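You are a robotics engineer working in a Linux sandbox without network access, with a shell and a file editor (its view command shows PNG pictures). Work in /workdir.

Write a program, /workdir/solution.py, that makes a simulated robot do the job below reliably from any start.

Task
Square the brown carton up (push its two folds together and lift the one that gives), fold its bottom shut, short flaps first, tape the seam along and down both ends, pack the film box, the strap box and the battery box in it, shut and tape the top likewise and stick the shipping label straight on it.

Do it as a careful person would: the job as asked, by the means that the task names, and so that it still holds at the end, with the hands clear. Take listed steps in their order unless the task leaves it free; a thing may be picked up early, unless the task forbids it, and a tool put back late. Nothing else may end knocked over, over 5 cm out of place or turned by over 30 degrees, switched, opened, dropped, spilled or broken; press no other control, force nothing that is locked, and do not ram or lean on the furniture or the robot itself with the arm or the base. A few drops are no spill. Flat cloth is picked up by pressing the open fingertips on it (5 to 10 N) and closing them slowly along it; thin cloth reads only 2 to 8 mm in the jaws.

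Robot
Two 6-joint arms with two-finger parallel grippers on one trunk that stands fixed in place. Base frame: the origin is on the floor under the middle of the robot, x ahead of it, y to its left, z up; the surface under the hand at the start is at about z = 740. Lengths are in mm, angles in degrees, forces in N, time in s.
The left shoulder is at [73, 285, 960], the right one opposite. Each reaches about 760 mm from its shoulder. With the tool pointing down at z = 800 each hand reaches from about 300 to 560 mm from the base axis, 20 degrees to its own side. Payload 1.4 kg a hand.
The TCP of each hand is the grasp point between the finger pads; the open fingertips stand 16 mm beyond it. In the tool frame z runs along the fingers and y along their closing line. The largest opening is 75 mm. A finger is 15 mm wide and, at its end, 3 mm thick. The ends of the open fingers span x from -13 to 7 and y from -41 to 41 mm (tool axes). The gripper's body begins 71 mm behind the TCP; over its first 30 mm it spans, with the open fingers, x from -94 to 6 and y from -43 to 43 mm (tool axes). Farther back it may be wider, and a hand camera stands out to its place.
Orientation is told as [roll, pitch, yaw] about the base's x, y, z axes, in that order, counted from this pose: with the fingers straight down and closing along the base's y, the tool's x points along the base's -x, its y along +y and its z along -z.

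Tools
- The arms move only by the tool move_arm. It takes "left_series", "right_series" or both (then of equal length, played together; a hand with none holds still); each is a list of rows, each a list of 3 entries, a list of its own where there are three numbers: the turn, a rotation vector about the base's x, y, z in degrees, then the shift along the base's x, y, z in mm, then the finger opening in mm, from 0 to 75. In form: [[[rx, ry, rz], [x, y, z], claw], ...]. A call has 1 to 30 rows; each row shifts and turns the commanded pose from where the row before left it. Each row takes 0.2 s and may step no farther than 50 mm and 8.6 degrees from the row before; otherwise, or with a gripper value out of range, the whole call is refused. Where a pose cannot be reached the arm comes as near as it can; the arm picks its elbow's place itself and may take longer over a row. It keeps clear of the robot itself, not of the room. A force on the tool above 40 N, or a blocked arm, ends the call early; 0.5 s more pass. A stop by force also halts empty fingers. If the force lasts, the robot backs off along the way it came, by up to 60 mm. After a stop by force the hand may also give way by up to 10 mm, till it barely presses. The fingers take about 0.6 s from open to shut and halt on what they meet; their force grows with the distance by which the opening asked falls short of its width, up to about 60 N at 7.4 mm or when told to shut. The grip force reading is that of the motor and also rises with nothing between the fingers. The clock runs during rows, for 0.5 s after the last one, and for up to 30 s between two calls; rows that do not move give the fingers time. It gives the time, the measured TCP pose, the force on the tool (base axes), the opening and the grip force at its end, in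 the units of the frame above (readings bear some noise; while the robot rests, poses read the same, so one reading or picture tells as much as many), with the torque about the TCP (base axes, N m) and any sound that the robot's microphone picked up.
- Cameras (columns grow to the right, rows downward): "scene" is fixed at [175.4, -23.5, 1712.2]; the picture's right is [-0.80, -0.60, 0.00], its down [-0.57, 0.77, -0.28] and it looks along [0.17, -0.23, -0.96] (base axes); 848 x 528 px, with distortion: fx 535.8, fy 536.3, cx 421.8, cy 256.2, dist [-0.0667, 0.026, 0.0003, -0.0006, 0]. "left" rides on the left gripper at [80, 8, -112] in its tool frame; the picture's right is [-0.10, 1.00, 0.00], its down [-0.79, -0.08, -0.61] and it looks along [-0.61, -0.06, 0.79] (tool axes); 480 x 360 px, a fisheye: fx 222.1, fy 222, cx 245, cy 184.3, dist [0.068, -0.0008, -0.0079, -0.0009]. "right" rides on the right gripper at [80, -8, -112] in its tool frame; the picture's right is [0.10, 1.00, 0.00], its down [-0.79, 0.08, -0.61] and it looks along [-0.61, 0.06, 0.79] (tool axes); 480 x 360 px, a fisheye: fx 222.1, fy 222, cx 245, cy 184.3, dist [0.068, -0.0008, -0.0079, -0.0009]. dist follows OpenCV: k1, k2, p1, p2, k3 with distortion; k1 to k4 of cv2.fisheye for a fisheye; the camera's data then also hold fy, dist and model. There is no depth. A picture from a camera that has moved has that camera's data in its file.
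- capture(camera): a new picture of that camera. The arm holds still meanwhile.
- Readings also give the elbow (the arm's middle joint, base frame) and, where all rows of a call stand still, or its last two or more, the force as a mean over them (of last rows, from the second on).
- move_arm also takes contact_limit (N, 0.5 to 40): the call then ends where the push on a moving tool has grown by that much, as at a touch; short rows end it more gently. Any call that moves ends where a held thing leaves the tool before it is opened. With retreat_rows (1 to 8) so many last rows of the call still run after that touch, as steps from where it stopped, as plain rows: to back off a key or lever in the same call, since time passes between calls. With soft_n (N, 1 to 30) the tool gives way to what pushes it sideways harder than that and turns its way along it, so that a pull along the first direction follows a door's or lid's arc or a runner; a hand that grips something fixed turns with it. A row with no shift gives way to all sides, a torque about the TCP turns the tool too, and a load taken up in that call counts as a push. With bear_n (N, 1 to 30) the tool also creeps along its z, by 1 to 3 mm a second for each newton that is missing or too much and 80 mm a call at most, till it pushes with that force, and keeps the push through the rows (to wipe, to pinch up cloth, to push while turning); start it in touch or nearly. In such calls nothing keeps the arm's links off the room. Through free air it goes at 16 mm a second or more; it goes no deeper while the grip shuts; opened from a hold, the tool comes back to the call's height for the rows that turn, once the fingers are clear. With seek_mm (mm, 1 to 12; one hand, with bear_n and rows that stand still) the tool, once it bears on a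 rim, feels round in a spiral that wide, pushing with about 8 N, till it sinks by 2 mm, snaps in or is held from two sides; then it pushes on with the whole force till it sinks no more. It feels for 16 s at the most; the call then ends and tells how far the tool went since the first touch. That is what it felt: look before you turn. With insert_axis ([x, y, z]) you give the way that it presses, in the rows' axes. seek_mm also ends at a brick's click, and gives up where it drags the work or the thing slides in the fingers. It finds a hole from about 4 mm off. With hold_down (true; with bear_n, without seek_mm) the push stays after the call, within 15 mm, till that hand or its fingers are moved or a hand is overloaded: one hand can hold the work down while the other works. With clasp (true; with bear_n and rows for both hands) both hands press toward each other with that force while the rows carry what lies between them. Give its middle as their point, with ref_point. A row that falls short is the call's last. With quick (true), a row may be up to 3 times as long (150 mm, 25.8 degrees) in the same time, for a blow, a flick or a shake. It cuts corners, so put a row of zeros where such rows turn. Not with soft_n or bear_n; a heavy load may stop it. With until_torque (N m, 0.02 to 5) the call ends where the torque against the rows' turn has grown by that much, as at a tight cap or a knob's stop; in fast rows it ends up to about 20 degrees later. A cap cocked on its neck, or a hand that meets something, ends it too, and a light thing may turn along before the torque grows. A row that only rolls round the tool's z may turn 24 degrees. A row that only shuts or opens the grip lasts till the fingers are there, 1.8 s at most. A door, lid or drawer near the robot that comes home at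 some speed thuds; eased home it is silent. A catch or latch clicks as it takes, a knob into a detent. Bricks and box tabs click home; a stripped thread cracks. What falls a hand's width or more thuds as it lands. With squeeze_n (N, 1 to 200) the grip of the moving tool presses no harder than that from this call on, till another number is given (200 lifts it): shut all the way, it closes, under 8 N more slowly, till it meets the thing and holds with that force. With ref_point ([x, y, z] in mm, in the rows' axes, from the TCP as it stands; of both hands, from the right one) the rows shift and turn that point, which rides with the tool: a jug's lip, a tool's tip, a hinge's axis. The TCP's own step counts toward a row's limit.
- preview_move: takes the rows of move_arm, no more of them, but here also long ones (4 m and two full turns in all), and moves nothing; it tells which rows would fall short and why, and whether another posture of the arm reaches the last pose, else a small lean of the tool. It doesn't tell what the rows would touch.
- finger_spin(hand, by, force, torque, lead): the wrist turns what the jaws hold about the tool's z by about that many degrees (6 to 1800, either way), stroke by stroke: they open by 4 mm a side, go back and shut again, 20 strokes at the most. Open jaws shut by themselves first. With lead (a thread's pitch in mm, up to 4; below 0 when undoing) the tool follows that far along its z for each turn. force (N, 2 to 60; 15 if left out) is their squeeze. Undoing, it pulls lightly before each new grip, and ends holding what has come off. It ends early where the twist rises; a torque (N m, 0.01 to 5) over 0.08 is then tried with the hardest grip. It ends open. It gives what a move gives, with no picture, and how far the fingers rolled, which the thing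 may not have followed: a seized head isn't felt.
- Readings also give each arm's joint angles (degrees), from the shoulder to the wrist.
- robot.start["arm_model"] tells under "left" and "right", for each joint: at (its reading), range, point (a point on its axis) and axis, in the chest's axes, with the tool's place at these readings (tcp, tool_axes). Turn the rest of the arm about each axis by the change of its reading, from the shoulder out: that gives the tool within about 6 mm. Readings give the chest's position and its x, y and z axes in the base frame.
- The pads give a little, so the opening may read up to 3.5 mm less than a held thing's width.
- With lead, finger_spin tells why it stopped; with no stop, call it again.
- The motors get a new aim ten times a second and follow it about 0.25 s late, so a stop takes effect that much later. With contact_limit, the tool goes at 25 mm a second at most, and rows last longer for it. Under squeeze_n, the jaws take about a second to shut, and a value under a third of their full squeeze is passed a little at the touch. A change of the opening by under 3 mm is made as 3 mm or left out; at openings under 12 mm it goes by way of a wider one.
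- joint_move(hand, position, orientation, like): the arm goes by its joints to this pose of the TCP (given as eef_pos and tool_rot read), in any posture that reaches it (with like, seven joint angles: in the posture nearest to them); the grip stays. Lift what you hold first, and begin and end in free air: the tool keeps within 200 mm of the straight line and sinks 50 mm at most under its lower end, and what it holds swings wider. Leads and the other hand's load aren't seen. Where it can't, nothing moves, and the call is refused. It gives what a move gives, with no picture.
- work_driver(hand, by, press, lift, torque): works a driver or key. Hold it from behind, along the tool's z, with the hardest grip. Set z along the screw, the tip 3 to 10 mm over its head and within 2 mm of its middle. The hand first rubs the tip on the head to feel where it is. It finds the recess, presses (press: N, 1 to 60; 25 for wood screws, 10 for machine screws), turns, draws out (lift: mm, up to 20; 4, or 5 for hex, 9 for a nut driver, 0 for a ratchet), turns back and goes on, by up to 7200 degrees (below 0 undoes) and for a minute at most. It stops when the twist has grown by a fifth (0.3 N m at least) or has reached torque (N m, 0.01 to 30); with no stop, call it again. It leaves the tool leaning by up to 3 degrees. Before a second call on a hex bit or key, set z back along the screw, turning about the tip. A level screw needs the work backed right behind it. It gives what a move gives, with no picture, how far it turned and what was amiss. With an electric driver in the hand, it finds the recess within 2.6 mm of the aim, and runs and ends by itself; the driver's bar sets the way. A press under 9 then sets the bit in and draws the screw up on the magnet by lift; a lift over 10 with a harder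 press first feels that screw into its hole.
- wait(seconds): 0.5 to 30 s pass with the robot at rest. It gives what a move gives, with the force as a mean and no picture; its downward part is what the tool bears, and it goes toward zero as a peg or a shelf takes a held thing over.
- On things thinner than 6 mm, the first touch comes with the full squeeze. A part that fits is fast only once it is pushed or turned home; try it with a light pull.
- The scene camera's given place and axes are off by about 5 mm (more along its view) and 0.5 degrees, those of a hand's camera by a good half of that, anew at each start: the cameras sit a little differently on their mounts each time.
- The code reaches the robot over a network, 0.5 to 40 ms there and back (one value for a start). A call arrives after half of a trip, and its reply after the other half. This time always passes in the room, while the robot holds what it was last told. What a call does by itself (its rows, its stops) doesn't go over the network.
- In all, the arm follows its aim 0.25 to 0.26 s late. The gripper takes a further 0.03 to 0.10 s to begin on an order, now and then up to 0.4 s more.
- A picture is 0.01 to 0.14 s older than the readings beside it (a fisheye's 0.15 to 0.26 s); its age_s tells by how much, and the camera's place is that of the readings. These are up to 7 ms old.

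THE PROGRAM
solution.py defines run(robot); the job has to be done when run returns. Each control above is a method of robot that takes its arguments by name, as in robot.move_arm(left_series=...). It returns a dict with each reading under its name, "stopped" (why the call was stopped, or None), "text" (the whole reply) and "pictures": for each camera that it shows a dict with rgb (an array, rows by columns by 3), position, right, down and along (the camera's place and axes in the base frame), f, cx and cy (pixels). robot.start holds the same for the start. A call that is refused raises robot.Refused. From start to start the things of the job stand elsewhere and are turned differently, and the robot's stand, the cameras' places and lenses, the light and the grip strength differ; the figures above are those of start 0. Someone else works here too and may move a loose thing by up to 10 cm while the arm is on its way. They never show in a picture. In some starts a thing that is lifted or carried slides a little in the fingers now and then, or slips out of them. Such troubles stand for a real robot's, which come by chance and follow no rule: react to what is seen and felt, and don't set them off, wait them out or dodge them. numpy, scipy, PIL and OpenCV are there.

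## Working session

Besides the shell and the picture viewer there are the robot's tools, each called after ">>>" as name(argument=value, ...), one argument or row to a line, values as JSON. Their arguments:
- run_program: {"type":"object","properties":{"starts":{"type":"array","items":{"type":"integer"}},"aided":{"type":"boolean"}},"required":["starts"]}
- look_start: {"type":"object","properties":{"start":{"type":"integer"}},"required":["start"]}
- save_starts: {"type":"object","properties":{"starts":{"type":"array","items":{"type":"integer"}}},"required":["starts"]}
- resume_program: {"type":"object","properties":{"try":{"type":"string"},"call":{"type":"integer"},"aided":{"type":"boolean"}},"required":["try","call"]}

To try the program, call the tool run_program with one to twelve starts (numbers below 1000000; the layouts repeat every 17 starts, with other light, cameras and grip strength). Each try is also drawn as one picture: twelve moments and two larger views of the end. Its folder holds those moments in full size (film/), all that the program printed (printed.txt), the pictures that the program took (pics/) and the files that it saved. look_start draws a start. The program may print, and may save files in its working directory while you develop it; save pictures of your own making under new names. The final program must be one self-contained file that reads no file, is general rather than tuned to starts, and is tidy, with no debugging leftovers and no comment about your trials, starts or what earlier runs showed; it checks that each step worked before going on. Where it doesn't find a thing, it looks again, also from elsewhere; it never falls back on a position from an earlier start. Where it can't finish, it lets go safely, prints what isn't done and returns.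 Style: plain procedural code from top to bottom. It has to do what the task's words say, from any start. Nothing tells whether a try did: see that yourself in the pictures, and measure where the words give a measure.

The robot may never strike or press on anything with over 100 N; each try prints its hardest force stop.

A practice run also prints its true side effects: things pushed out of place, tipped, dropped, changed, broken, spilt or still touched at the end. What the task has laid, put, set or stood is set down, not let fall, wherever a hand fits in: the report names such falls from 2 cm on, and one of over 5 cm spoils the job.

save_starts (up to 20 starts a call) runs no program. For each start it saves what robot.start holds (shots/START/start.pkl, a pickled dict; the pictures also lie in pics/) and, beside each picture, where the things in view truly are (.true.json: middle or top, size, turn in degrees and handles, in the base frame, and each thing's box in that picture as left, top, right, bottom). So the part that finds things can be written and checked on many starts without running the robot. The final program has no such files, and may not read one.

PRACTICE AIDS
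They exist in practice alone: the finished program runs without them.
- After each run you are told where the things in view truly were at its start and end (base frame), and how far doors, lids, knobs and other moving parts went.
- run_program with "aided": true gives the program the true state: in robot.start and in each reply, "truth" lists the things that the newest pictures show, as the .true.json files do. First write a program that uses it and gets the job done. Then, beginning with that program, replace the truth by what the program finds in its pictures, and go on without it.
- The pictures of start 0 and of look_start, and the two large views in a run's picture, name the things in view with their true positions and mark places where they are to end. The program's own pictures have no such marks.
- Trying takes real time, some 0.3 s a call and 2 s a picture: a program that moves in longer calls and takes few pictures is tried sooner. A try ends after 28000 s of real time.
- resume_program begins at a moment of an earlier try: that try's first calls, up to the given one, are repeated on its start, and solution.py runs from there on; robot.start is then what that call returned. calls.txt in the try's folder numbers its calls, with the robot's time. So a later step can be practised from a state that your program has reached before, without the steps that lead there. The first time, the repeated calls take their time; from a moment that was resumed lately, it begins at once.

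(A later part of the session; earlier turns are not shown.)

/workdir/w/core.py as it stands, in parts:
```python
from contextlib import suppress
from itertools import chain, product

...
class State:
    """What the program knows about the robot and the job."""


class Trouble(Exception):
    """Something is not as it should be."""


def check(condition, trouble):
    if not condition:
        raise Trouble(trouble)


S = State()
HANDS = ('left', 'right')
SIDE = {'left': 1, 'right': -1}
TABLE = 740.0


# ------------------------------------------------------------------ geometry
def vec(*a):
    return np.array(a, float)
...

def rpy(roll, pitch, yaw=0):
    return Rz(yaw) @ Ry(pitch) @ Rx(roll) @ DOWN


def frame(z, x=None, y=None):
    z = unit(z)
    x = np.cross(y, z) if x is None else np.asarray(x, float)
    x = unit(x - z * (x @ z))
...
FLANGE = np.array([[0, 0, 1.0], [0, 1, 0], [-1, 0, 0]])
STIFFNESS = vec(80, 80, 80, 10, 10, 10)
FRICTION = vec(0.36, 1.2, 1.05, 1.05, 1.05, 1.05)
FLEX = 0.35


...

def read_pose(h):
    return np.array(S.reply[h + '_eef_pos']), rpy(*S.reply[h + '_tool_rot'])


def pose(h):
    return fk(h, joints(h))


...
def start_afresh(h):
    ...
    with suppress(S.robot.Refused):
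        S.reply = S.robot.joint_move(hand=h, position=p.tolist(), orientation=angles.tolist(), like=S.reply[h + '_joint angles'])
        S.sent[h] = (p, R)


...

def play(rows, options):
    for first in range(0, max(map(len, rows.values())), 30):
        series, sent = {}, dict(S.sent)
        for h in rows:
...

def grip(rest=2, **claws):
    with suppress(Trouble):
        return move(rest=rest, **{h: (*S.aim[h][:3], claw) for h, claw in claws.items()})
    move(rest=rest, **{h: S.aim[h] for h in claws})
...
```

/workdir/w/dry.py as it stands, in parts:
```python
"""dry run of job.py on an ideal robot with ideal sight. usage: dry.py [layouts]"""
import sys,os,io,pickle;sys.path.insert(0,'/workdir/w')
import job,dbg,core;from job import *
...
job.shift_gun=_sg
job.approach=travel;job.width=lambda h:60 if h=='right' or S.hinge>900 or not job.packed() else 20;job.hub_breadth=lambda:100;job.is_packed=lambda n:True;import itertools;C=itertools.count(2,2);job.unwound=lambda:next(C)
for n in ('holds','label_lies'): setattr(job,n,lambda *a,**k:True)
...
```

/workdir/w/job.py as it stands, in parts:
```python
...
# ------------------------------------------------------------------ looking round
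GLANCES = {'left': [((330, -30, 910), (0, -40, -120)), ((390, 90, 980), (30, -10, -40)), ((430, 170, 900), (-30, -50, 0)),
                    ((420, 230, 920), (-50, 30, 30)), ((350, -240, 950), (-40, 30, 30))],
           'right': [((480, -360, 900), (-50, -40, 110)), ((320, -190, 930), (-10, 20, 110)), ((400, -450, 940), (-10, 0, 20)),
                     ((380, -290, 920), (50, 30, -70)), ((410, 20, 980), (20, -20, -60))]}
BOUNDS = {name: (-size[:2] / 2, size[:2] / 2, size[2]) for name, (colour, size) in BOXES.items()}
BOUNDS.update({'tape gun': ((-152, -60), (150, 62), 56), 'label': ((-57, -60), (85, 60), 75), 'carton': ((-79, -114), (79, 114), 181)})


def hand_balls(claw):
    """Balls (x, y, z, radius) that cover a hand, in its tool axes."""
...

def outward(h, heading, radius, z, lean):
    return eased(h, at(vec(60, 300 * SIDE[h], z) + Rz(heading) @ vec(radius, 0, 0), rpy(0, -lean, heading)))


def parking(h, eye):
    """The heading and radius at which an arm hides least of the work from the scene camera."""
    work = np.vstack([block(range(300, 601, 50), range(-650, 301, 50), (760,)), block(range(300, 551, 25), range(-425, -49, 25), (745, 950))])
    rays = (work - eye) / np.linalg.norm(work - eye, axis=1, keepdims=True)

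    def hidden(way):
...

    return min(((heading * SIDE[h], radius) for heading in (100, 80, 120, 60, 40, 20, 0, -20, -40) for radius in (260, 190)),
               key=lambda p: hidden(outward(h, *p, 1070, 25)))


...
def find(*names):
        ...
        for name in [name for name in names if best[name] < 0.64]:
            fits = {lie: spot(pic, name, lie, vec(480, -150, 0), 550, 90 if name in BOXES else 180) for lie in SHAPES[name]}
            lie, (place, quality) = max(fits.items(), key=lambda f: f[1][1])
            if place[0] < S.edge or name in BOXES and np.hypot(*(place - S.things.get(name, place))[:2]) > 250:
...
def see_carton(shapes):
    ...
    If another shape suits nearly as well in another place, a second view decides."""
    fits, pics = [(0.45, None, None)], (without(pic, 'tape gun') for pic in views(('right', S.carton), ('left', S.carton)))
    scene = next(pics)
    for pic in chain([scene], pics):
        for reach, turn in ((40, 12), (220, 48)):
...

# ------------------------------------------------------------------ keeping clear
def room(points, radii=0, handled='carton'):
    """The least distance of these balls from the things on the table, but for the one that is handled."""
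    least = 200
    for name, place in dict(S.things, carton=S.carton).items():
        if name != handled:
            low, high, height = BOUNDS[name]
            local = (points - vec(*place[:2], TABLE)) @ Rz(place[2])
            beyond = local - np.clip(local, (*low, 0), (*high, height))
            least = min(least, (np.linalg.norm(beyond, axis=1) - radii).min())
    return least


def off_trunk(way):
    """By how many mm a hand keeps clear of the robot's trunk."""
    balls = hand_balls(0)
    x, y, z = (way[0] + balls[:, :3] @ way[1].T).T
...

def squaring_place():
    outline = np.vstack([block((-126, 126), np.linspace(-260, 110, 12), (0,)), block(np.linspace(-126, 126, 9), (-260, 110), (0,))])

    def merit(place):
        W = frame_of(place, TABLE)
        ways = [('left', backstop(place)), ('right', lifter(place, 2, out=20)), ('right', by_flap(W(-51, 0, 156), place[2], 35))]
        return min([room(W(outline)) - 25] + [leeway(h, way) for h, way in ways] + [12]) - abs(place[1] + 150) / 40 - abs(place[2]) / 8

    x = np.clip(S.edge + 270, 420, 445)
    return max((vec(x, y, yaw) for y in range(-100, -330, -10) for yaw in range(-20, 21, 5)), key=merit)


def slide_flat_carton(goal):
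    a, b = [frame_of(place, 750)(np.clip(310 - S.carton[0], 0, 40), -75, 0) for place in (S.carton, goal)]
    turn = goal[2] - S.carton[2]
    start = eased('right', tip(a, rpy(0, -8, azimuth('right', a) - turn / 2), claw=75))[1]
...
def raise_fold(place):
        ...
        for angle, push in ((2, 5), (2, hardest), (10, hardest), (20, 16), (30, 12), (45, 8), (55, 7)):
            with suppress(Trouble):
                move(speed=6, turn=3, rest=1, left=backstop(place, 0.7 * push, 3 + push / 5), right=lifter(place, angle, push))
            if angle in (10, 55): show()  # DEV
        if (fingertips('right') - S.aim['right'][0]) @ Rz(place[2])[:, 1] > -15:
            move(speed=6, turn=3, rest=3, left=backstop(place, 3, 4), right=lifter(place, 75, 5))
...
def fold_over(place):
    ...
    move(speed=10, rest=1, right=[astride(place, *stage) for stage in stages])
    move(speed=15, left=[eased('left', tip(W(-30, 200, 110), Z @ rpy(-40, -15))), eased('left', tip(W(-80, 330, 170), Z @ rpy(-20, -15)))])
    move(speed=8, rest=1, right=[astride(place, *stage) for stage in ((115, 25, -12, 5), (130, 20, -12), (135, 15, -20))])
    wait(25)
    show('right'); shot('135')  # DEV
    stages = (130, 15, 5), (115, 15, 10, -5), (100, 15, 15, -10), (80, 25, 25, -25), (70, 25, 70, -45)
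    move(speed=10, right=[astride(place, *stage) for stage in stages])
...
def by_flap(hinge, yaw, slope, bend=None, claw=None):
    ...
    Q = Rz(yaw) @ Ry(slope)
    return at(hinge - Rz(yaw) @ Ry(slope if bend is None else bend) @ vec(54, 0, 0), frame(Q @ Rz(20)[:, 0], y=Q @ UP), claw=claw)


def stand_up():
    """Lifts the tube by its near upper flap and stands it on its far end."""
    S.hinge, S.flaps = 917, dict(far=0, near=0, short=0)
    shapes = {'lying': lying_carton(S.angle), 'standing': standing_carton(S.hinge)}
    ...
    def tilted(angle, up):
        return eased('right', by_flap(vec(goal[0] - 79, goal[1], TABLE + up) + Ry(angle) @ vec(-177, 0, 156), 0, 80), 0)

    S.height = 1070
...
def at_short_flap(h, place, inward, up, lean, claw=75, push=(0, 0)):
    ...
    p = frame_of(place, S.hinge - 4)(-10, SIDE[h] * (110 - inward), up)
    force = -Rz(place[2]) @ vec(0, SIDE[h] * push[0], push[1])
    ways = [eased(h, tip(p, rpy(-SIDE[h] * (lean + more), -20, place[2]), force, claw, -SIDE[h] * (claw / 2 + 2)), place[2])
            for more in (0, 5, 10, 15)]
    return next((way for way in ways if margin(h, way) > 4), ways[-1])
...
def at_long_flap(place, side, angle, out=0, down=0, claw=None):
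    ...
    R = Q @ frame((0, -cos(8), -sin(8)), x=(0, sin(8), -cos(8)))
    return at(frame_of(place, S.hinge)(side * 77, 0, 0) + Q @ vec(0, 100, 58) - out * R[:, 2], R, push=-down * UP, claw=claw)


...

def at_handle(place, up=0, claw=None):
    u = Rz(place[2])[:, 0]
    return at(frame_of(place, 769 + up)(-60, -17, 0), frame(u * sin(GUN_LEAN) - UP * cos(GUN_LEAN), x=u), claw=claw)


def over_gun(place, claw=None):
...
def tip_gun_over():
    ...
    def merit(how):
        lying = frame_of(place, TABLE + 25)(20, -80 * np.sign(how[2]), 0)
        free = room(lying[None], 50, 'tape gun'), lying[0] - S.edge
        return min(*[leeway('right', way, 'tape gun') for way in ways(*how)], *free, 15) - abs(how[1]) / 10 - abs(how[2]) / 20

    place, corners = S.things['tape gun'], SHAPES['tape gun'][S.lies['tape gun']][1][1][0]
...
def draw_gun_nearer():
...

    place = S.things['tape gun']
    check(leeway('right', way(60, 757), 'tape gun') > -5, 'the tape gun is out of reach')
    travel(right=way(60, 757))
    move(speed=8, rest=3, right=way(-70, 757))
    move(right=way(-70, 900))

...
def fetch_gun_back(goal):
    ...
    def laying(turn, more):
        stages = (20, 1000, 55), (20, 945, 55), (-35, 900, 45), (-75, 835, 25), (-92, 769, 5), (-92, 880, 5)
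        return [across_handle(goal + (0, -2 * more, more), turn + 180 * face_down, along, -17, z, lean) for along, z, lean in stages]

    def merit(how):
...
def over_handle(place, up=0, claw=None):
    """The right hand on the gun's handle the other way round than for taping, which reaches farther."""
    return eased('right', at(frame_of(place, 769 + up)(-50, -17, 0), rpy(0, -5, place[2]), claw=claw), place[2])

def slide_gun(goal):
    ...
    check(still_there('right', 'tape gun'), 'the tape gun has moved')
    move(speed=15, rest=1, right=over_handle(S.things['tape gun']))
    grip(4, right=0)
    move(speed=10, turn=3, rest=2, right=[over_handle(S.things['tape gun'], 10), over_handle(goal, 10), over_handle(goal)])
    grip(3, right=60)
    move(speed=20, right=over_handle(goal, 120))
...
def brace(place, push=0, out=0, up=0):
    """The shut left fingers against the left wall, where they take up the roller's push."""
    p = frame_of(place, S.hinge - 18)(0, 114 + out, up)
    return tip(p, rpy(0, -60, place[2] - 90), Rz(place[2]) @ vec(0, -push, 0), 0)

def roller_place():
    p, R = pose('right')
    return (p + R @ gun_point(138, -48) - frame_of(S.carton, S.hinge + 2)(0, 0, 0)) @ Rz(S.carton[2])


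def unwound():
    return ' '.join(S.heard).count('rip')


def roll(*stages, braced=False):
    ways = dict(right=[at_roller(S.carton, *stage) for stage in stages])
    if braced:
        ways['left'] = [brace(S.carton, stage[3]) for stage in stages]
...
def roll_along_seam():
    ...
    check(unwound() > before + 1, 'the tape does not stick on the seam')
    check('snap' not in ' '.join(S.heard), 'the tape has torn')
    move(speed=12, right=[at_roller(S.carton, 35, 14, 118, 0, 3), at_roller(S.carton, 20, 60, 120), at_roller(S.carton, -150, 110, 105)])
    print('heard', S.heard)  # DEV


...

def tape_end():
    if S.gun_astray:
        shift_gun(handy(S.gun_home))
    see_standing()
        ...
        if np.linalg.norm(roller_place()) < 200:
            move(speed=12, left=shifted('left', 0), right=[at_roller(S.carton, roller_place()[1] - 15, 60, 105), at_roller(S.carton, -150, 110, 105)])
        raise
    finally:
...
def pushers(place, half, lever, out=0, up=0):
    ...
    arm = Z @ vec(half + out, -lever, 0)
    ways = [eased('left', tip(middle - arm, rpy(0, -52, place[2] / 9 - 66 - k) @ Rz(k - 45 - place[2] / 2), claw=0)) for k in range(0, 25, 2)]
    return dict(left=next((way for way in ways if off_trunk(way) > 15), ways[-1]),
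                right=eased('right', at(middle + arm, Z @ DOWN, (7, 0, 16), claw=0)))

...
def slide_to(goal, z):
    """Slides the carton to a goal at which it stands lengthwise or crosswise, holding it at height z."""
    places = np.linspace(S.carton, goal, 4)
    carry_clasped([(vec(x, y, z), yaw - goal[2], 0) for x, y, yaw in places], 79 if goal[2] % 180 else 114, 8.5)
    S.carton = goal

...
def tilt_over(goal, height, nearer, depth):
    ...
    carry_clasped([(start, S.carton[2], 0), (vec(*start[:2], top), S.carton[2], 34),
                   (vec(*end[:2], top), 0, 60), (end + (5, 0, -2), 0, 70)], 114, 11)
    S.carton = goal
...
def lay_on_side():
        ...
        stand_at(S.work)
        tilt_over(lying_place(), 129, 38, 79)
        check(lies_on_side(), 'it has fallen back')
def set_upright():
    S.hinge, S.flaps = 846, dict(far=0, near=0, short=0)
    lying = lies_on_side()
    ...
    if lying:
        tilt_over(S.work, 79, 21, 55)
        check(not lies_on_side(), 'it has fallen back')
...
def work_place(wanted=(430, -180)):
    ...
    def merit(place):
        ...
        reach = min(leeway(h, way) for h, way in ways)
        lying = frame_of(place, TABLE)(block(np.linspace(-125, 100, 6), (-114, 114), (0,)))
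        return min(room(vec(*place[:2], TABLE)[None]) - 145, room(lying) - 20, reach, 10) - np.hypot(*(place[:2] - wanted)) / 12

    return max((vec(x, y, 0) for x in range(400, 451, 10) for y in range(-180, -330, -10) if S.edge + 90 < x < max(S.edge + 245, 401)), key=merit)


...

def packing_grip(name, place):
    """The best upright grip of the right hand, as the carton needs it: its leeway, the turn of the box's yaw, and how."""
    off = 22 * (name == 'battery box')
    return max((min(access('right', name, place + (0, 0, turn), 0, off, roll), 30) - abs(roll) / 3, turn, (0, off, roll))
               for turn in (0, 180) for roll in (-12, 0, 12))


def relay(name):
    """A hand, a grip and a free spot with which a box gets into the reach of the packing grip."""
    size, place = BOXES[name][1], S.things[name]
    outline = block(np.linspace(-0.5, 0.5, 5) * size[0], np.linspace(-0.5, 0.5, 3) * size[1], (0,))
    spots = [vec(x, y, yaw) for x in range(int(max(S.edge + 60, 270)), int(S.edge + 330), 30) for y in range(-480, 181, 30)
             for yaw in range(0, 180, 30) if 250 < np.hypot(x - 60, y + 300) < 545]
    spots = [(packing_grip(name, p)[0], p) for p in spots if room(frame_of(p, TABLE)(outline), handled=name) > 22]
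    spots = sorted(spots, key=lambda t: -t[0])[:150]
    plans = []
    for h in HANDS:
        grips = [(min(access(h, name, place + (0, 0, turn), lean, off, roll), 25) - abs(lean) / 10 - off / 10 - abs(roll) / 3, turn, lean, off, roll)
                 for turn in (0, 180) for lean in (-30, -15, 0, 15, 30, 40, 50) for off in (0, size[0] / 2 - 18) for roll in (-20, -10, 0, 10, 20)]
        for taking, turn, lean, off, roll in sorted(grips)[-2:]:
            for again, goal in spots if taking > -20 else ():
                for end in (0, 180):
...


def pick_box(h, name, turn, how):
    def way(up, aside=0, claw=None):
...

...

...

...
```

```bash
cd /workdir/w; cp core.py core_v7.py; cp see.py see_v7.py; cp job.py job_v7.py; cat > /tmp/tidy1.py <<'EOF'
import sys; sys.path.insert(0,'/workdir/w')
from ed import Ed
with Ed('core.py') as e:
    e.rep('''from contextlib import suppress
''','''"""Squares a carton up, shuts and tapes its bottom, packs three boxes, shuts and tapes its top, and labels it.

The arms are soft, so all moves are planned on a model of their joints: the command leads the wanted pose by what load
and friction will take from it, and a push is made by commanding the give that belongs to that force. Arms and cameras
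are calibrated first, on the flat carton and the table's edges. Things are found by fitting coloured solids to pictures.
Each of the STEPS at the end looks first and raises Trouble if it has not worked; run() then lets go and does it again.

Lengths are in mm, angles in degrees and forces in N.
A place is (x, y, yaw). The carton's own y runs along its seam, the tape gun's own x from its handle to its roller.
A waypoint is (position, rotation matrix, wrench that the tool exerts, finger opening or None to keep it).
A shape is a list of layers (colour, convex solids), of which a later one hides an earlier one.
"""
from contextlib import suppress
''')
    e.rep('''    """What the program knows about the robot and the job."""
''','''    """What the program knows about the robot and the job.

    robot, reply, heard    the robot, its last reply, and the sounds that it has heard
    arm, errors, teal      the calibration: each arm's model, each camera's errors, and the table's colour in it
    aim, sent              each hand's last waypoint, and the pose that was commanded for it
    last, drag             each arm's last planned joint angles, and which way their friction acts
    claw, load             each hand's commanded opening, and the weight and centre of what it carries
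    height, parking        the height at which hands cross the table, and where they wait
    edge, work             the x of the table's near edge, and the place at which the carton is shut
    carton, shape, bare    the carton's place, the shape in which it was last seen, and the table that showed within it
    angle                  the angle between its side walls and the table, while it lies
    hinge, flaps           the height of its upper flaps' creases, and how far these flaps are folded in
    things, lies           the places of the loose things on the table, and how each lies
    gun_home, gun_astray   where the tape gun belongs, and whether it may lie elsewhere
    hub                    how broad the gun's hub looked when it was taken
    fetched, label_roll    the box that is being packed, and the roll of the left hand while it holds the label
    """
''')
    e.rep('''        S.reply = S.robot.joint_move(hand=h, position=p.tolist(), orientation=angles.tolist(), like=S.reply[h + '_joint angles'])
''','''        S.reply = S.robot.joint_move(hand=h, position=p.tolist(), orientation=angles.tolist(),
                                     like=S.reply[h + '_joint angles'])
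''')
    e.rep('''TABLE = 740.0
''','''TABLE = 740.0
HALF_WIDTH, HALF_LENGTH = 79, 114  # of the squared carton
BOTTOM_UP, UPRIGHT = TABLE + 177, TABLE + 106  # heights of its upper creases; bottom up it stands on its open flaps
LID, FEEDER, HANDLE = UPRIGHT + 2, TABLE + 75, TABLE + 29  # heights of its shut top, the label, and the gun's handle
''')
    e.rep('''STIFFNESS = vec(80, 80, 80, 10, 10, 10)
FRICTION = vec(0.36, 1.2, 1.05, 1.05, 1.05, 1.05)
FLEX = 0.35
''','''STIFFNESS = vec(80, 80, 80, 10, 10, 10)  # N m per radian
FRICTION = vec(0.36, 1.2, 1.05, 1.05, 1.05, 1.05)  # degrees by which each joint trails
FLEX = 0.35  # mm per N that the joints' readings do not show
''')
    e.rep('''def rpy(roll, pitch, yaw=0):
''','''def rpy(roll, pitch, yaw=0):
    """The tool's axes for an orientation as the robot tells it."""
''')
    e.rep('''def frame(z, x=None, y=None):
''','''def frame(z, x=None, y=None):
    """The axes with this z, and with their x or y as near as can be to the given one."""
''')
    e.rep('''def read_pose(h):
''','''def read_pose(h):
    """A hand's pose as the robot reads it."""
''')
    e.rep('''def pose(h):
    return fk''','''def pose(h):
    """A hand's pose by the calibrated model."""
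    return fk''')
    e.rep('''def play(rows, options):
''','''def play(rows, options):
    """Sends rows of poses to the robot, as steps and in calls of the allowed length."""
''')
    e.rep('''def grip(rest=2, **claws):
''','''def grip(rest=2, **claws):
    """Opens or shuts the fingers. If a stop halts them, they are told once more."""
''')
with Ed('see.py') as e:
    e.rep('''BLENDS = {'card': ('brown', 'deep brown'), 'tape': ('orange', 'deep brown'), 'taped card': ('brown', 'deep brown', 'orange')}
''','''BLENDS = {'card': ('brown', 'deep brown'), 'tape': ('orange', 'deep brown'),
          'taped card': ('brown', 'deep brown', 'orange')}
''')
    e.rep('''        solids += [block((s * 75, s * 79), (-114, 114), (TABLE, hinge)), block((-79, 79), (s * 110, s * 114), (TABLE, hinge))]
        solids.append(np.vstack([block((s * (x - r * sin(long)),), (-111, 111), (hinge + r * cos(long),))
                                 for r in (0, 75) for x in (75, 79)]))
        solids.append(np.vstack([block((-74, 74), (s * (y - r * sin(short)),), (hinge + r * cos(short),))
                                 for r in (0, 72) for y in (110, 114)]))
''','''        solids.append(block(s * long_wall, (-HALF_LENGTH, HALF_LENGTH), (TABLE, hinge)))
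        solids.append(block((-HALF_WIDTH, HALF_WIDTH), s * short_wall, (TABLE, hinge)))
        solids.append(np.vstack([block(s * (long_wall - r * sin(long)), (-111, 111), (hinge + r * cos(long),))
                                 for r in (0, 75)]))
        solids.append(np.vstack([block((-74, 74), s * (short_wall - r * sin(short)), (hinge + r * cos(short),))
                                 for r in (0, 72)]))
''')
    e.rep('''    solids = [block((-78, 78), (-113, 113), (TABLE, TABLE + 4))] if hinge < 900 else []
''','''    long_wall, short_wall = HALF_WIDTH - vec(4, 0), HALF_LENGTH - vec(4, 0)
    solids = [block((-78, 78), (-113, 113), (TABLE, TABLE + 4))] if hinge == UPRIGHT else []
''')
    e.rep("(-38, 38), (815,))","(-38, 38), (FEEDER,))")
    e.rep('''def project(pic, P):
''','''def project(pic, P):
    """The pixels at which a picture shows these points."""
''')
    e.rep('''COLOURS = {'table':''','''# The ranges of redness, blueness and lightness.
COLOURS = {'table':''')
    e.rep('''def extent(shape):
''','''def extent(shape):
    """The height of a shape's middle, and its radius."""
''')
    e.rep('''SPREAD = {'scene':''','''# How large the errors may be: a camera's place and turn, then its arm's place, tilt and joints' zeros;
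# for the landmarks, the flat carton's place and the table's four edges.
SPREAD = {'scene':''')
with Ed('job.py') as e:
    e.sub("GLANCES = {","def hand_balls",'''GLANCES = {'left': [((330, -30, 910), (0, -40, -120)), ((390, 90, 980), (30, -10, -40)),
                    ((430, 170, 900), (-30, -50, 0)), ((420, 230, 920), (-50, 30, 30)),
                    ((350, -240, 950), (-40, 30, 30))],
           'right': [((480, -360, 900), (-50, -40, 110)), ((320, -190, 930), (-10, 20, 110)),
                     ((400, -450, 940), (-10, 0, 20)), ((380, -290, 920), (50, 30, -70)),
                     ((410, 20, 980), (20, -20, -60))]}


''')
    e.sub("def hand_balls","def outward","")
    e.rep('''# ------------------------------------------------------------------ keeping clear
''','''# ------------------------------------------------------------------ keeping clear
# The low and the high corner of each thing's outline, and its height.
BOUNDS = {name: (-size[:2] / 2, size[:2] / 2, size[2]) for name, (colour, size) in BOXES.items()}
BOUNDS.update({'tape gun': ((-152, -60), (150, 62), 56), 'label': ((-57, -60), (85, 60), 75),
               'carton': ((-HALF_WIDTH, -HALF_LENGTH), (HALF_WIDTH, HALF_LENGTH), 181)})


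def hand_balls(claw):
    """Balls (x, y, z, radius) that cover a hand, in its tool axes."""
    finger = (-3, 8, 6), (-15, -25, 10), (-35, -55, 18)
    fingers = [(x, s * (claw / 2 + 2), z, r) for x, z, r in finger for s in (1, -1)]
    body = [(x, y, -88, 18) for x in (-78, -44, -10) for y in (-27, 27)] + [(-44, 0, -130, 40), (-44, 0, -166, 45)]
    return np.array(fingers + body + [(40, 0, -122, 8), (80, 0, -112, 20)])


''')
    e.rep('''def outward(h, heading, radius, z, lean):
''','''def outward(h, heading, radius, z, lean):
    """A hand at this heading and radius from its arm's base, its fingers leaning outward."""
''')
    e.rep('''    work = np.vstack([block(range(300, 601, 50), range(-650, 301, 50), (760,)), block(range(300, 551, 25), range(-425, -49, 25), (745, 950))])
''','''    work = np.vstack([block(range(300, 601, 50), range(-650, 301, 50), (760,)),
                      block(range(300, 551, 25), range(-425, -49, 25), (745, 950))])
''')
    e.rep('''    return min(((heading * SIDE[h], radius) for heading in (100, 80, 120, 60, 40, 20, 0, -20, -40) for radius in (260, 190)),
               key=lambda p: hidden(outward(h, *p, 1070, 25)))
''','''    headings = SIDE[h] * vec(100, 80, 120, 60, 40, 20, 0, -20, -40)
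    return min(product(headings, (260, 190)), key=lambda p: hidden(outward(h, *p, 1070, 25)))
''')
    e.rep('''            fits = {lie: spot(pic, name, lie, vec(480, -150, 0), 550, 90 if name in BOXES else 180) for lie in SHAPES[name]}
''','''            turn = 90 if name in BOXES else 180
            fits = {lie: spot(pic, name, lie, vec(480, -150, 0), 550, turn) for lie in SHAPES[name]}
''')
    e.rep('''    fits, pics = [(0.45, None, None)], (without(pic, 'tape gun') for pic in views(('right', S.carton), ('left', S.carton)))
    scene = next(pics)
''','''    pics = (without(pic, 'tape gun') for pic in views(('right', S.carton), ('left', S.carton)))
    fits, scene = [(0.45, None, None)], next(pics)
''')
    e.sub('''def squaring_place():''','''    x = np.clip(S.edge + 270''','''def squaring_place():
    """Where the flat carton lies clear of the other things, with both hands reaching its folds."""
    outline = np.vstack([block((-126, 126), np.linspace(-260, 110, 12), (0,)),
                         block(np.linspace(-126, 126, 9), (-260, 110), (0,))])

    def merit(place):
        W = frame_of(place, TABLE)
        ways = [('left', backstop(place)), ('right', lifter(place, 2, out=20)),
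                ('right', by_flap(W(-51, 0, 156), place[2], 35))]
        free = min(room(W(outline)) - 25, *[leeway(h, way) for h, way in ways], 12)
        return free - abs(place[1] + 150) / 40 - abs(place[2]) / 8

''')
    e.rep('''def slide_flat_carton(goal):
''','''def slide_flat_carton(goal):
    """Presses the open right fingertips on the flat carton and draws it to the goal."""
''')
    e.rep('''            with suppress(Trouble):
                move(speed=6, turn=3, rest=1, left=backstop(place, 0.7 * push, 3 + push / 5), right=lifter(place, angle, push))
''','''            with suppress(Trouble):
                move(speed=6, turn=3, rest=1,
                     left=backstop(place, 0.7 * push, 3 + push / 5), right=lifter(place, angle, push))
''')
    e.rep('''    move(speed=15, left=[eased('left', tip(W(-30, 200, 110), Z @ rpy(-40, -15))), eased('left', tip(W(-80, 330, 170), Z @ rpy(-20, -15)))])
    move(speed=8, rest=1, right=[astride(place, *stage) for stage in ((115, 25, -12, 5), (130, 20, -12), (135, 15, -20))])
''','''    move(speed=15, left=[eased('left', tip(W(-30, 200, 110), Z @ rpy(-40, -15))),
                         eased('left', tip(W(-80, 330, 170), Z @ rpy(-20, -15)))])
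    stages = (115, 25, -12, 5), (130, 20, -12), (135, 15, -20)
    move(speed=8, rest=1, right=[astride(place, *stage) for stage in stages])
''')
    e.rep('''    return at(hinge - Rz(yaw) @ Ry(slope if bend is None else bend) @ vec(54, 0, 0), frame(Q @ Rz(20)[:, 0], y=Q @ UP), claw=claw)
''','''    p = hinge - Rz(yaw) @ Ry(slope if bend is None else bend) @ vec(54, 0, 0)
    return at(p, frame(Q @ Rz(20)[:, 0], y=Q @ UP), claw=claw)
''')
    e.rep("S.hinge, S.flaps = 917,","S.hinge, S.flaps = BOTTOM_UP,")
    e.rep("S.hinge, S.flaps = 846,","S.hinge, S.flaps = UPRIGHT,")
    e.rep('''        return eased('right', by_flap(vec(goal[0] - 79, goal[1], TABLE + up) + Ry(angle) @ vec(-177, 0, 156), 0, 80), 0)
''','''        foot = vec(goal[0] - HALF_WIDTH, goal[1], TABLE + up)
        return eased('right', by_flap(foot + Ry(angle) @ vec(TABLE - BOTTOM_UP, 0, 156), 0, 80), 0)
''')
    e.rep('''    force = -Rz(place[2]) @ vec(0, SIDE[h] * push[0], push[1])
    ways = [eased(h, tip(p, rpy(-SIDE[h] * (lean + more), -20, place[2]), force, claw, -SIDE[h] * (claw / 2 + 2)), place[2])
''','''    force, inner = -Rz(place[2]) @ vec(0, SIDE[h] * push[0], push[1]), -SIDE[h] * (claw / 2 + 2)
    ways = [eased(h, tip(p, rpy(-SIDE[h] * (lean + more), -20, place[2]), force, claw, inner), place[2])
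''')
    e.rep('''    return at(frame_of(place, S.hinge)(side * 77, 0, 0) + Q @ vec(0, 100, 58) - out * R[:, 2], R, push=-down * UP, claw=claw)
''','''    corner = frame_of(place, S.hinge)(side * 77, 0, 0) + Q @ vec(0, 100, 58)
    return at(corner - out * R[:, 2], R, push=-down * UP, claw=claw)
''')
    e.rep('''def at_handle(place, up=0, claw=None):
    u = Rz(place[2])[:, 0]
    return at(frame_of(place, 769 + up)(-60, -17, 0), frame(u * sin(GUN_LEAN) - UP * cos(GUN_LEAN), x=u), claw=claw)
''','''def at_handle(place, up=0, claw=None):
    """The right hand on the handle of the lying gun, in the grip for taping."""
    u = Rz(place[2])[:, 0]
    return at(frame_of(place, HANDLE + up)(-60, -17, 0), frame(u * sin(GUN_LEAN) - UP * cos(GUN_LEAN), x=u), claw=claw)
''')
    e.rep('''        free = room(lying[None], 50, 'tape gun'), lying[0] - S.edge
        return min(*[leeway('right', way, 'tape gun') for way in ways(*how)], *free, 15) - abs(how[1]) / 10 - abs(how[2]) / 20
''','''        free = min(room(lying[None], 50, 'tape gun'), lying[0] - S.edge, 15)
        reach = min(leeway('right', way, 'tape gun') for way in ways(*how))
        return min(free, reach) - abs(how[1]) / 10 - abs(how[2]) / 20
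''')
    e.rep('''        stages = (20, 1000, 55), (20, 945, 55), (-35, 900, 45), (-75, 835, 25), (-92, 769, 5), (-92, 880, 5)
        return [across_handle(goal + (0, -2 * more, more), turn + 180 * face_down, along, -17, z, lean) for along, z, lean in stages]
''','''        stages = (20, 1000, 55), (20, 945, 55), (-35, 900, 45), (-75, 835, 25), (-92, HANDLE, 5), (-92, 880, 5)
        return [across_handle(goal + (0, -2 * more, more), turn + 180 * face_down, along, -17, z, lean)
                for along, z, lean in stages]
''')
    e.rep("at(frame_of(place, 769 + up)(-50, -17, 0)","at(frame_of(place, HANDLE + up)(-50, -17, 0)")
    e.rep('''    move(speed=15, rest=1, right=over_handle(S.things['tape gun']))
    grip(4, right=0)
    move(speed=10, turn=3, rest=2, right=[over_handle(S.things['tape gun'], 10), over_handle(goal, 10), over_handle(goal)])
''','''    place = S.things['tape gun']
    move(speed=15, rest=1, right=over_handle(place))
    grip(4, right=0)
    move(speed=10, turn=3, rest=2, right=[over_handle(place, 10), over_handle(goal, 10), over_handle(goal)])
''')
    e.rep("(0, 114 + out, up)","(0, HALF_LENGTH + out, up)")
    e.rep('''def roller_place():
''','''def roller_place():
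    """Where the roller is, in the carton's axes and from the middle of the seam."""
''')
    e.rep('''def unwound():
''','''def unwound():
    """How often the tape has been heard coming off its roll."""
''')
    e.rep('''def roll(*stages, braced=False):
''','''def roll(*stages, braced=False):
    """Takes the roller through these stages. If braced, the left hand pushes back as hard as the roller pushes."""
''')
    e.rep('''    move(speed=12, right=[at_roller(S.carton, 35, 14, 118, 0, 3), at_roller(S.carton, 20, 60, 120), at_roller(S.carton, -150, 110, 105)])
    print('heard', S.heard)  # DEV
''','''    stages = (35, 14, 118, 0, 3), (20, 60, 120), (-150, 110, 105)
    move(speed=12, right=[at_roller(S.carton, *stage) for stage in stages])
    print('heard', S.heard)  # DEV
    check(snapped(), 'the tape has not been cut off')
''')
    e.rep('''    check('snap' not in ' '.join(S.heard), 'the tape has torn')
''','''    check(not snapped(), 'the tape has torn')
''')
    e.rep('''def roll(*stages''','''def snapped():
    return 'snap' in ' '.join(S.heard)


def roll(*stages''')
    e.rep('''            move(speed=12, left=shifted('left', 0), right=[at_roller(S.carton, roller_place()[1] - 15, 60, 105), at_roller(S.carton, -150, 110, 105)])
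''','''            away = [at_roller(S.carton, roller_place()[1] - 15, 60, 105), at_roller(S.carton, -150, 110, 105)]
            move(speed=12, left=shifted('left', 0), right=away)
''')
    e.rep('''def tape_end():
''','''def tape_end():
    """Tapes the carton's right end and that half of its seam, and puts the gun back."""
''')
    e.rep('''    ways = [eased('left', tip(middle - arm, rpy(0, -52, place[2] / 9 - 66 - k) @ Rz(k - 45 - place[2] / 2), claw=0)) for k in range(0, 25, 2)]
''','''    ways = [eased('left', tip(middle - arm, rpy(0, -52, place[2] / 9 - 66 - k) @ Rz(k - 45 - place[2] / 2), claw=0))
            for k in range(0, 25, 2)]
''')
    e.rep('''    places = np.linspace(S.carton, goal, 4)
    carry_clasped([(vec(x, y, z), yaw - goal[2], 0) for x, y, yaw in places], 79 if goal[2] % 180 else 114, 8.5)
''','''    path = [(vec(x, y, z), yaw - goal[2], 0) for x, y, yaw in np.linspace(S.carton, goal, 4)]
    carry_clasped(path, HALF_WIDTH if goal[2] % 180 else HALF_LENGTH, 8.5)
''')
    e.rep("0, 70)], 114, 11)","0, 70)], HALF_LENGTH, 11)")
    e.rep("tilt_over(lying_place(), 129, 38, 79)","tilt_over(lying_place(), 129, 38, HALF_WIDTH)")
    e.rep("tilt_over(S.work, 79, 21, 55)","tilt_over(S.work, HALF_WIDTH, 21, 55)")
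    e.rep('''        lying = frame_of(place, TABLE)(block(np.linspace(-125, 100, 6), (-114, 114), (0,)))
        return min(room(vec(*place[:2], TABLE)[None]) - 145, room(lying) - 20, reach, 10) - np.hypot(*(place[:2] - wanted)) / 12

    return max((vec(x, y, 0) for x in range(400, 451, 10) for y in range(-180, -330, -10) if S.edge + 90 < x < max(S.edge + 245, 401)), key=merit)
''','''        lying = frame_of(place, TABLE)(block(np.linspace(-125, 100, 6), (-HALF_LENGTH, HALF_LENGTH), (0,)))
        free = min(room(vec(*place[:2], TABLE)[None]) - 145, room(lying) - 20, 10)
        return min(free, reach) - np.hypot(*(place[:2] - wanted)) / 12

    on_table = [x for x in range(400, 451, 10) if S.edge + 90 < x < max(S.edge + 245, 401)]
    return max((vec(x, y, 0) for x in on_table for y in range(-180, -330, -10)), key=merit)
''')
    e.sub('''def packing_grip(name, place):''','''def pick_box(''','''def packing_grip(name, place):
    """The right hand's best upright grip, as the carton needs it: its merit, the turn of the box's yaw, and how."""
    def merit(turn, how):
        return min(access('right', name, place + (0, 0, turn), *how), 30) - abs(how[2]) / 3

    hows = [(0, 22 * (name == 'battery box'), roll) for roll in (-12, 0, 12)]
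    return max((merit(turn, how), turn, how) for turn in (0, 180) for how in hows)


def relay(name):
    """A hand, a grip and a free spot with which a box gets into the reach of the packing grip."""
    def ease(h, turn, lean, off, roll):
        free = min(access(h, name, place + (0, 0, turn), lean, off, roll), 25)
        return free - abs(lean) / 10 - off / 10 - abs(roll) / 3

    size, place = BOXES[name][1], S.things[name]
    outline = block(np.linspace(-0.5, 0.5, 5) * size[0], np.linspace(-0.5, 0.5, 3) * size[1], (0,))
    grid = product(range(int(max(S.edge + 60, 270)), int(S.edge + 330), 30), range(-480, 181, 30), range(0, 180, 30))
    spots = [vec(x, y, yaw) for x, y, yaw in grid if 250 < np.hypot(x - 60, y + 300) < 545]
    spots = [(packing_grip(name, p)[0], p) for p in spots if room(frame_of(p, TABLE)(outline), handled=name) > 22]
    spots = sorted(spots, key=lambda t: -t[0])[:150]
    grips = list(product((0, 180), (-30, -15, 0, 15, 30, 40, 50), (0, size[0] / 2 - 18), (-20, -10, 0, 10, 20)))
    plans = []
    for h in HANDS:
        for taking, turn, lean, off, roll in sorted((ease(h, *how), *how) for how in grips)[-2:]:
            for (again, free), end in product(spots if taking > -20 else (), (0, 180)):
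                goal = free + (0, 0, end)
                merit = min(taking + 5, again, access(h, name, goal, lean, off, 0), 25)
                plans.append((merit - np.linalg.norm((goal - place)[:2]) / 100, h, turn, (lean, off, roll), goal))
    return max(plans, key=lambda plan: plan[0], default=(-99, None, None, None, None))


''')
    e.rep('''def pick_box(h, name, turn, how):
''','''def pick_box(h, name, turn, how):
    """Takes a box across its breadth. If a finger lands on the box, tries a little to either side.
    A box that stands on its edge is tipped flat first."""
''')
    e.rep('''        stages = (0, -12, 975, 0), (18, -12, 880, 6), (30, -8, 838, 10), (33, -3, 820, 10), (33, -3, top + 15, 10), (33, -3, top + 3, 10)
''','''        stages = ((0, -12, 975, 0), (18, -12, 880, 6), (30, -8, 838, 10), (33, -3, 820, 10),
                  (33, -3, top + 15, 10), (33, -3, top + 3, 10))
''')
    e.rep('''def put_in(name):
''','''def put_in(name):
    """Lowers the held box between the flaps into its berth, and lets go once it is felt to be down."""
''')
    e.rep("S.things['label'], 815, roll","S.things['label'], FEEDER, roll")
    e.rep("label_goal(), 848, how","label_goal(), LID, how")
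    e.rep("y, 846 + rise","y, UPRIGHT + rise")
    e.rep("at_label(aim, 848,","at_label(aim, LID,")
    e.rep("frame_of(goal, 848)","frame_of(goal, LID)")
    e.rep("frame_of(place, 848)","frame_of(place, LID)")
    e.rep("turn_quarter, 0, 79, 88)","turn_quarter, 0, HALF_WIDTH, 88)")
    e.rep("turn_quarter, 90, 114, 54)","turn_quarter, 90, HALF_LENGTH, 54)")
with Ed('dry.py') as e:
    e.rep("job.unwound=lambda:next(C)","job.unwound=lambda:next(C);C2=itertools.cycle([False,True]);job.snapped=lambda:next(C2)")
EOF
python3 /tmp/tidy1.py && for f in core.py see.py job.py; do awk -v f=$f 'length>120 && !/# DEV/ {print f":"NR": "$0}' $f; done; B=1 ./dry4.sh "3 0 6" "10 13 15" | grep -v "^  " | cut -c1-12; cat hash0.txt
```

```text
job.py:1128:     sheet = np.array([(x * cos(slope), y, UPRIGHT + rise - (x + 57) * sin(slope)) for x in (-57, 57) for y in (-38, 38)])
3 9d74e013 s
0 4e2043c0 s
6 c03bff28 s
10 2234e1ef 
13 1c929dcd 
15 10e4a3c8 
3 9d74e013 s
0 4e2043c0 s
6 c03bff28 s
10 2234e1ef 
13 1c929dcd 
15 10e4a3c8 
```

```bash
cd /workdir/w; python3 - <<'EOF'
from ed import Ed
with Ed('job.py') as e:
    e.rep('''    sheet = np.array([(x * cos(slope), y, UPRIGHT + rise - (x + 57) * sin(slope)) for x in (-57, 57) for y in (-38, 38)])
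''','''    sheet = np.array([(x * cos(slope), y, UPRIGHT + rise - (x + 57) * sin(slope))
                      for x in (-57, 57) for y in (-38, 38)])
''')
EOF
python3 build.py; cat > lint.py <<'EOF'
import ast,sys,builtins,symtable
src=open(sys.argv[1]).read();t=ast.parse(src)
top={}
for n in t.body:
    if isinstance(n,(ast.FunctionDef,ast.ClassDef)):
        if n.name in top: print('dup',n.name)
        top[n.name]=n.lineno
    elif isinstance(n,ast.Assign):
        for x in ast.walk(n):
            if isinstance(x,ast.Name) and isinstance(x.ctx,ast.Store): top[x.id]=n.lineno
    elif isinstance(n,(ast.Import,ast.ImportFrom)):
        for a in n.names: top[a.asname or a.name]=n.lineno
used={x.id for x in ast.walk(t) if isinstance(x,ast.Name) and isinstance(x.ctx,ast.Load)}
print('unused top',[k for k in top if k not in used])
def walk(s):
    for y in s.get_symbols():
        if s.get_type()!='module':
            if y.is_global() and y.get_name() not in top and not hasattr(builtins,y.get_name()): print('undefined',s.get_name(),y.get_name())
            if y.is_local() and not y.is_referenced() and not any(y.get_name() in [z.get_name() for z in c.get_symbols()] for c in allc(s)) and y.get_name() not in('_','.0') and s.get_type()=='function': print('unused',s.get_name(),s.get_lineno(),y.get_name(),'param' if y.is_parameter() else '')
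    for c in s.get_children(): walk(c)
def allc(s):
    for c in s.get_children():
        yield c; yield from allc(c)
walk(symtable.symtable(src,'f','exec'))
attrs={}
for x in ast.walk(t):
    if isinstance(x,ast.Attribute) and isinstance(x.value,ast.Name) and x.value.id=='S': attrs.setdefault(x.attr,set()).add(type(x.ctx).__name__)
print({k:v for k,v in attrs.items() if len(v)<2}); print(sorted(attrs))
EOF
python3 lint.py final.py; grep -n "print\|DEV" final.py
```

```text
1855 lines; longest 120
unused top ['run']
unused eased 184 axis 
unused give 191 R 
unused move 280 k 
unused coloured 437 tones param
unused block 443 y param
unused block 443 z param
unused drum 447 x param
unused drum 447 y param
unused drum 447 radius param
unused drum 447 z param
unused paint 463 colour 
unused evidence 476 table 
unused evidence 476 solids 
unused extent 482 colour 
unused ring 488 image param
unused search 493 pic param
unused search 493 z 
unused shown 517 image 
unused lying_carton 538 angle param
unused lying_carton 538 far param
unused standing_carton 545 short param
unused standing_carton 545 long 
unused edges 609 tones 
unused misses 646 errors 
unused misses 646 P 
unused without 729 colour 
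unused find 744 pic 
unused find 744 turn 
unused see_carton 783 reach 
unused see_carton 783 turn 
unused see_carton 783 quality 
unused hand_balls 865 claw param
unused at_short_flap 1046 lean param
unused at_short_flap 1046 p 
unused at_short_flap 1046 force 
unused at_short_flap 1046 inner 
unused both 1058 hands param
unused both 1058 stage 
unused over_gun 1128 claw param
unused over_gun 1128 R 
unused over_gun 1128 inward 
unused swivelled 1139 handle 
unused ways 1154 turn param
unused ways 1154 lean param
unused ways 1154 edge 
unused laying 1204 turn param
unused laying 1204 more param
unused carry_clasped 1452 postures 
unused both 1457 middle param
unused both 1457 yaw param
unused both 1457 tilt param
unused both 1457 out param
unused both 1457 push param
unused slide_to 1477 z param
unused access 1566 low 
unused relay 1584 outline 
unused put_in 1653 W 
unused put_in 1653 Z 
unused put_in 1653 side 
unused is_packed 1675 found 
unused see_label 1749 rise param
unused see_label 1749 slope param
unused run 1838 attempt 
{}
['aim', 'angle', 'arm', 'bare', 'carton', 'claw', 'drag', 'edge', 'errors', 'fetched', 'flaps', 'gun_astray', 'gun_home', 'heard', 'height', 'hinge', 'hub', 'label_roll', 'last', 'lies', 'load', 'parking', 'reply', 'robot', 'sent', 'shape', 'teal', 'things', 'work']
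1848:                print('Trying to %s: %s.' % (what, trouble))
1851:            print('Not done: %s.' % '; '.join(step[0] for step in STEPS[number:]))
1854:    print('The carton is packed, taped and labelled.')
```

```bash
cd /workdir/w; python3 build.py /workdir/solution.py; cp core.py core_v8.py; cp see.py see_v8.py; cp job.py job_v8.py; cp ../solution.py sol_v8.py; cd ..; python3 -c "import solution"; df -h /workdir | tail -1
```

```text
1855 lines; longest 120
/dev/vda        252G   15G   67G  18% /
```

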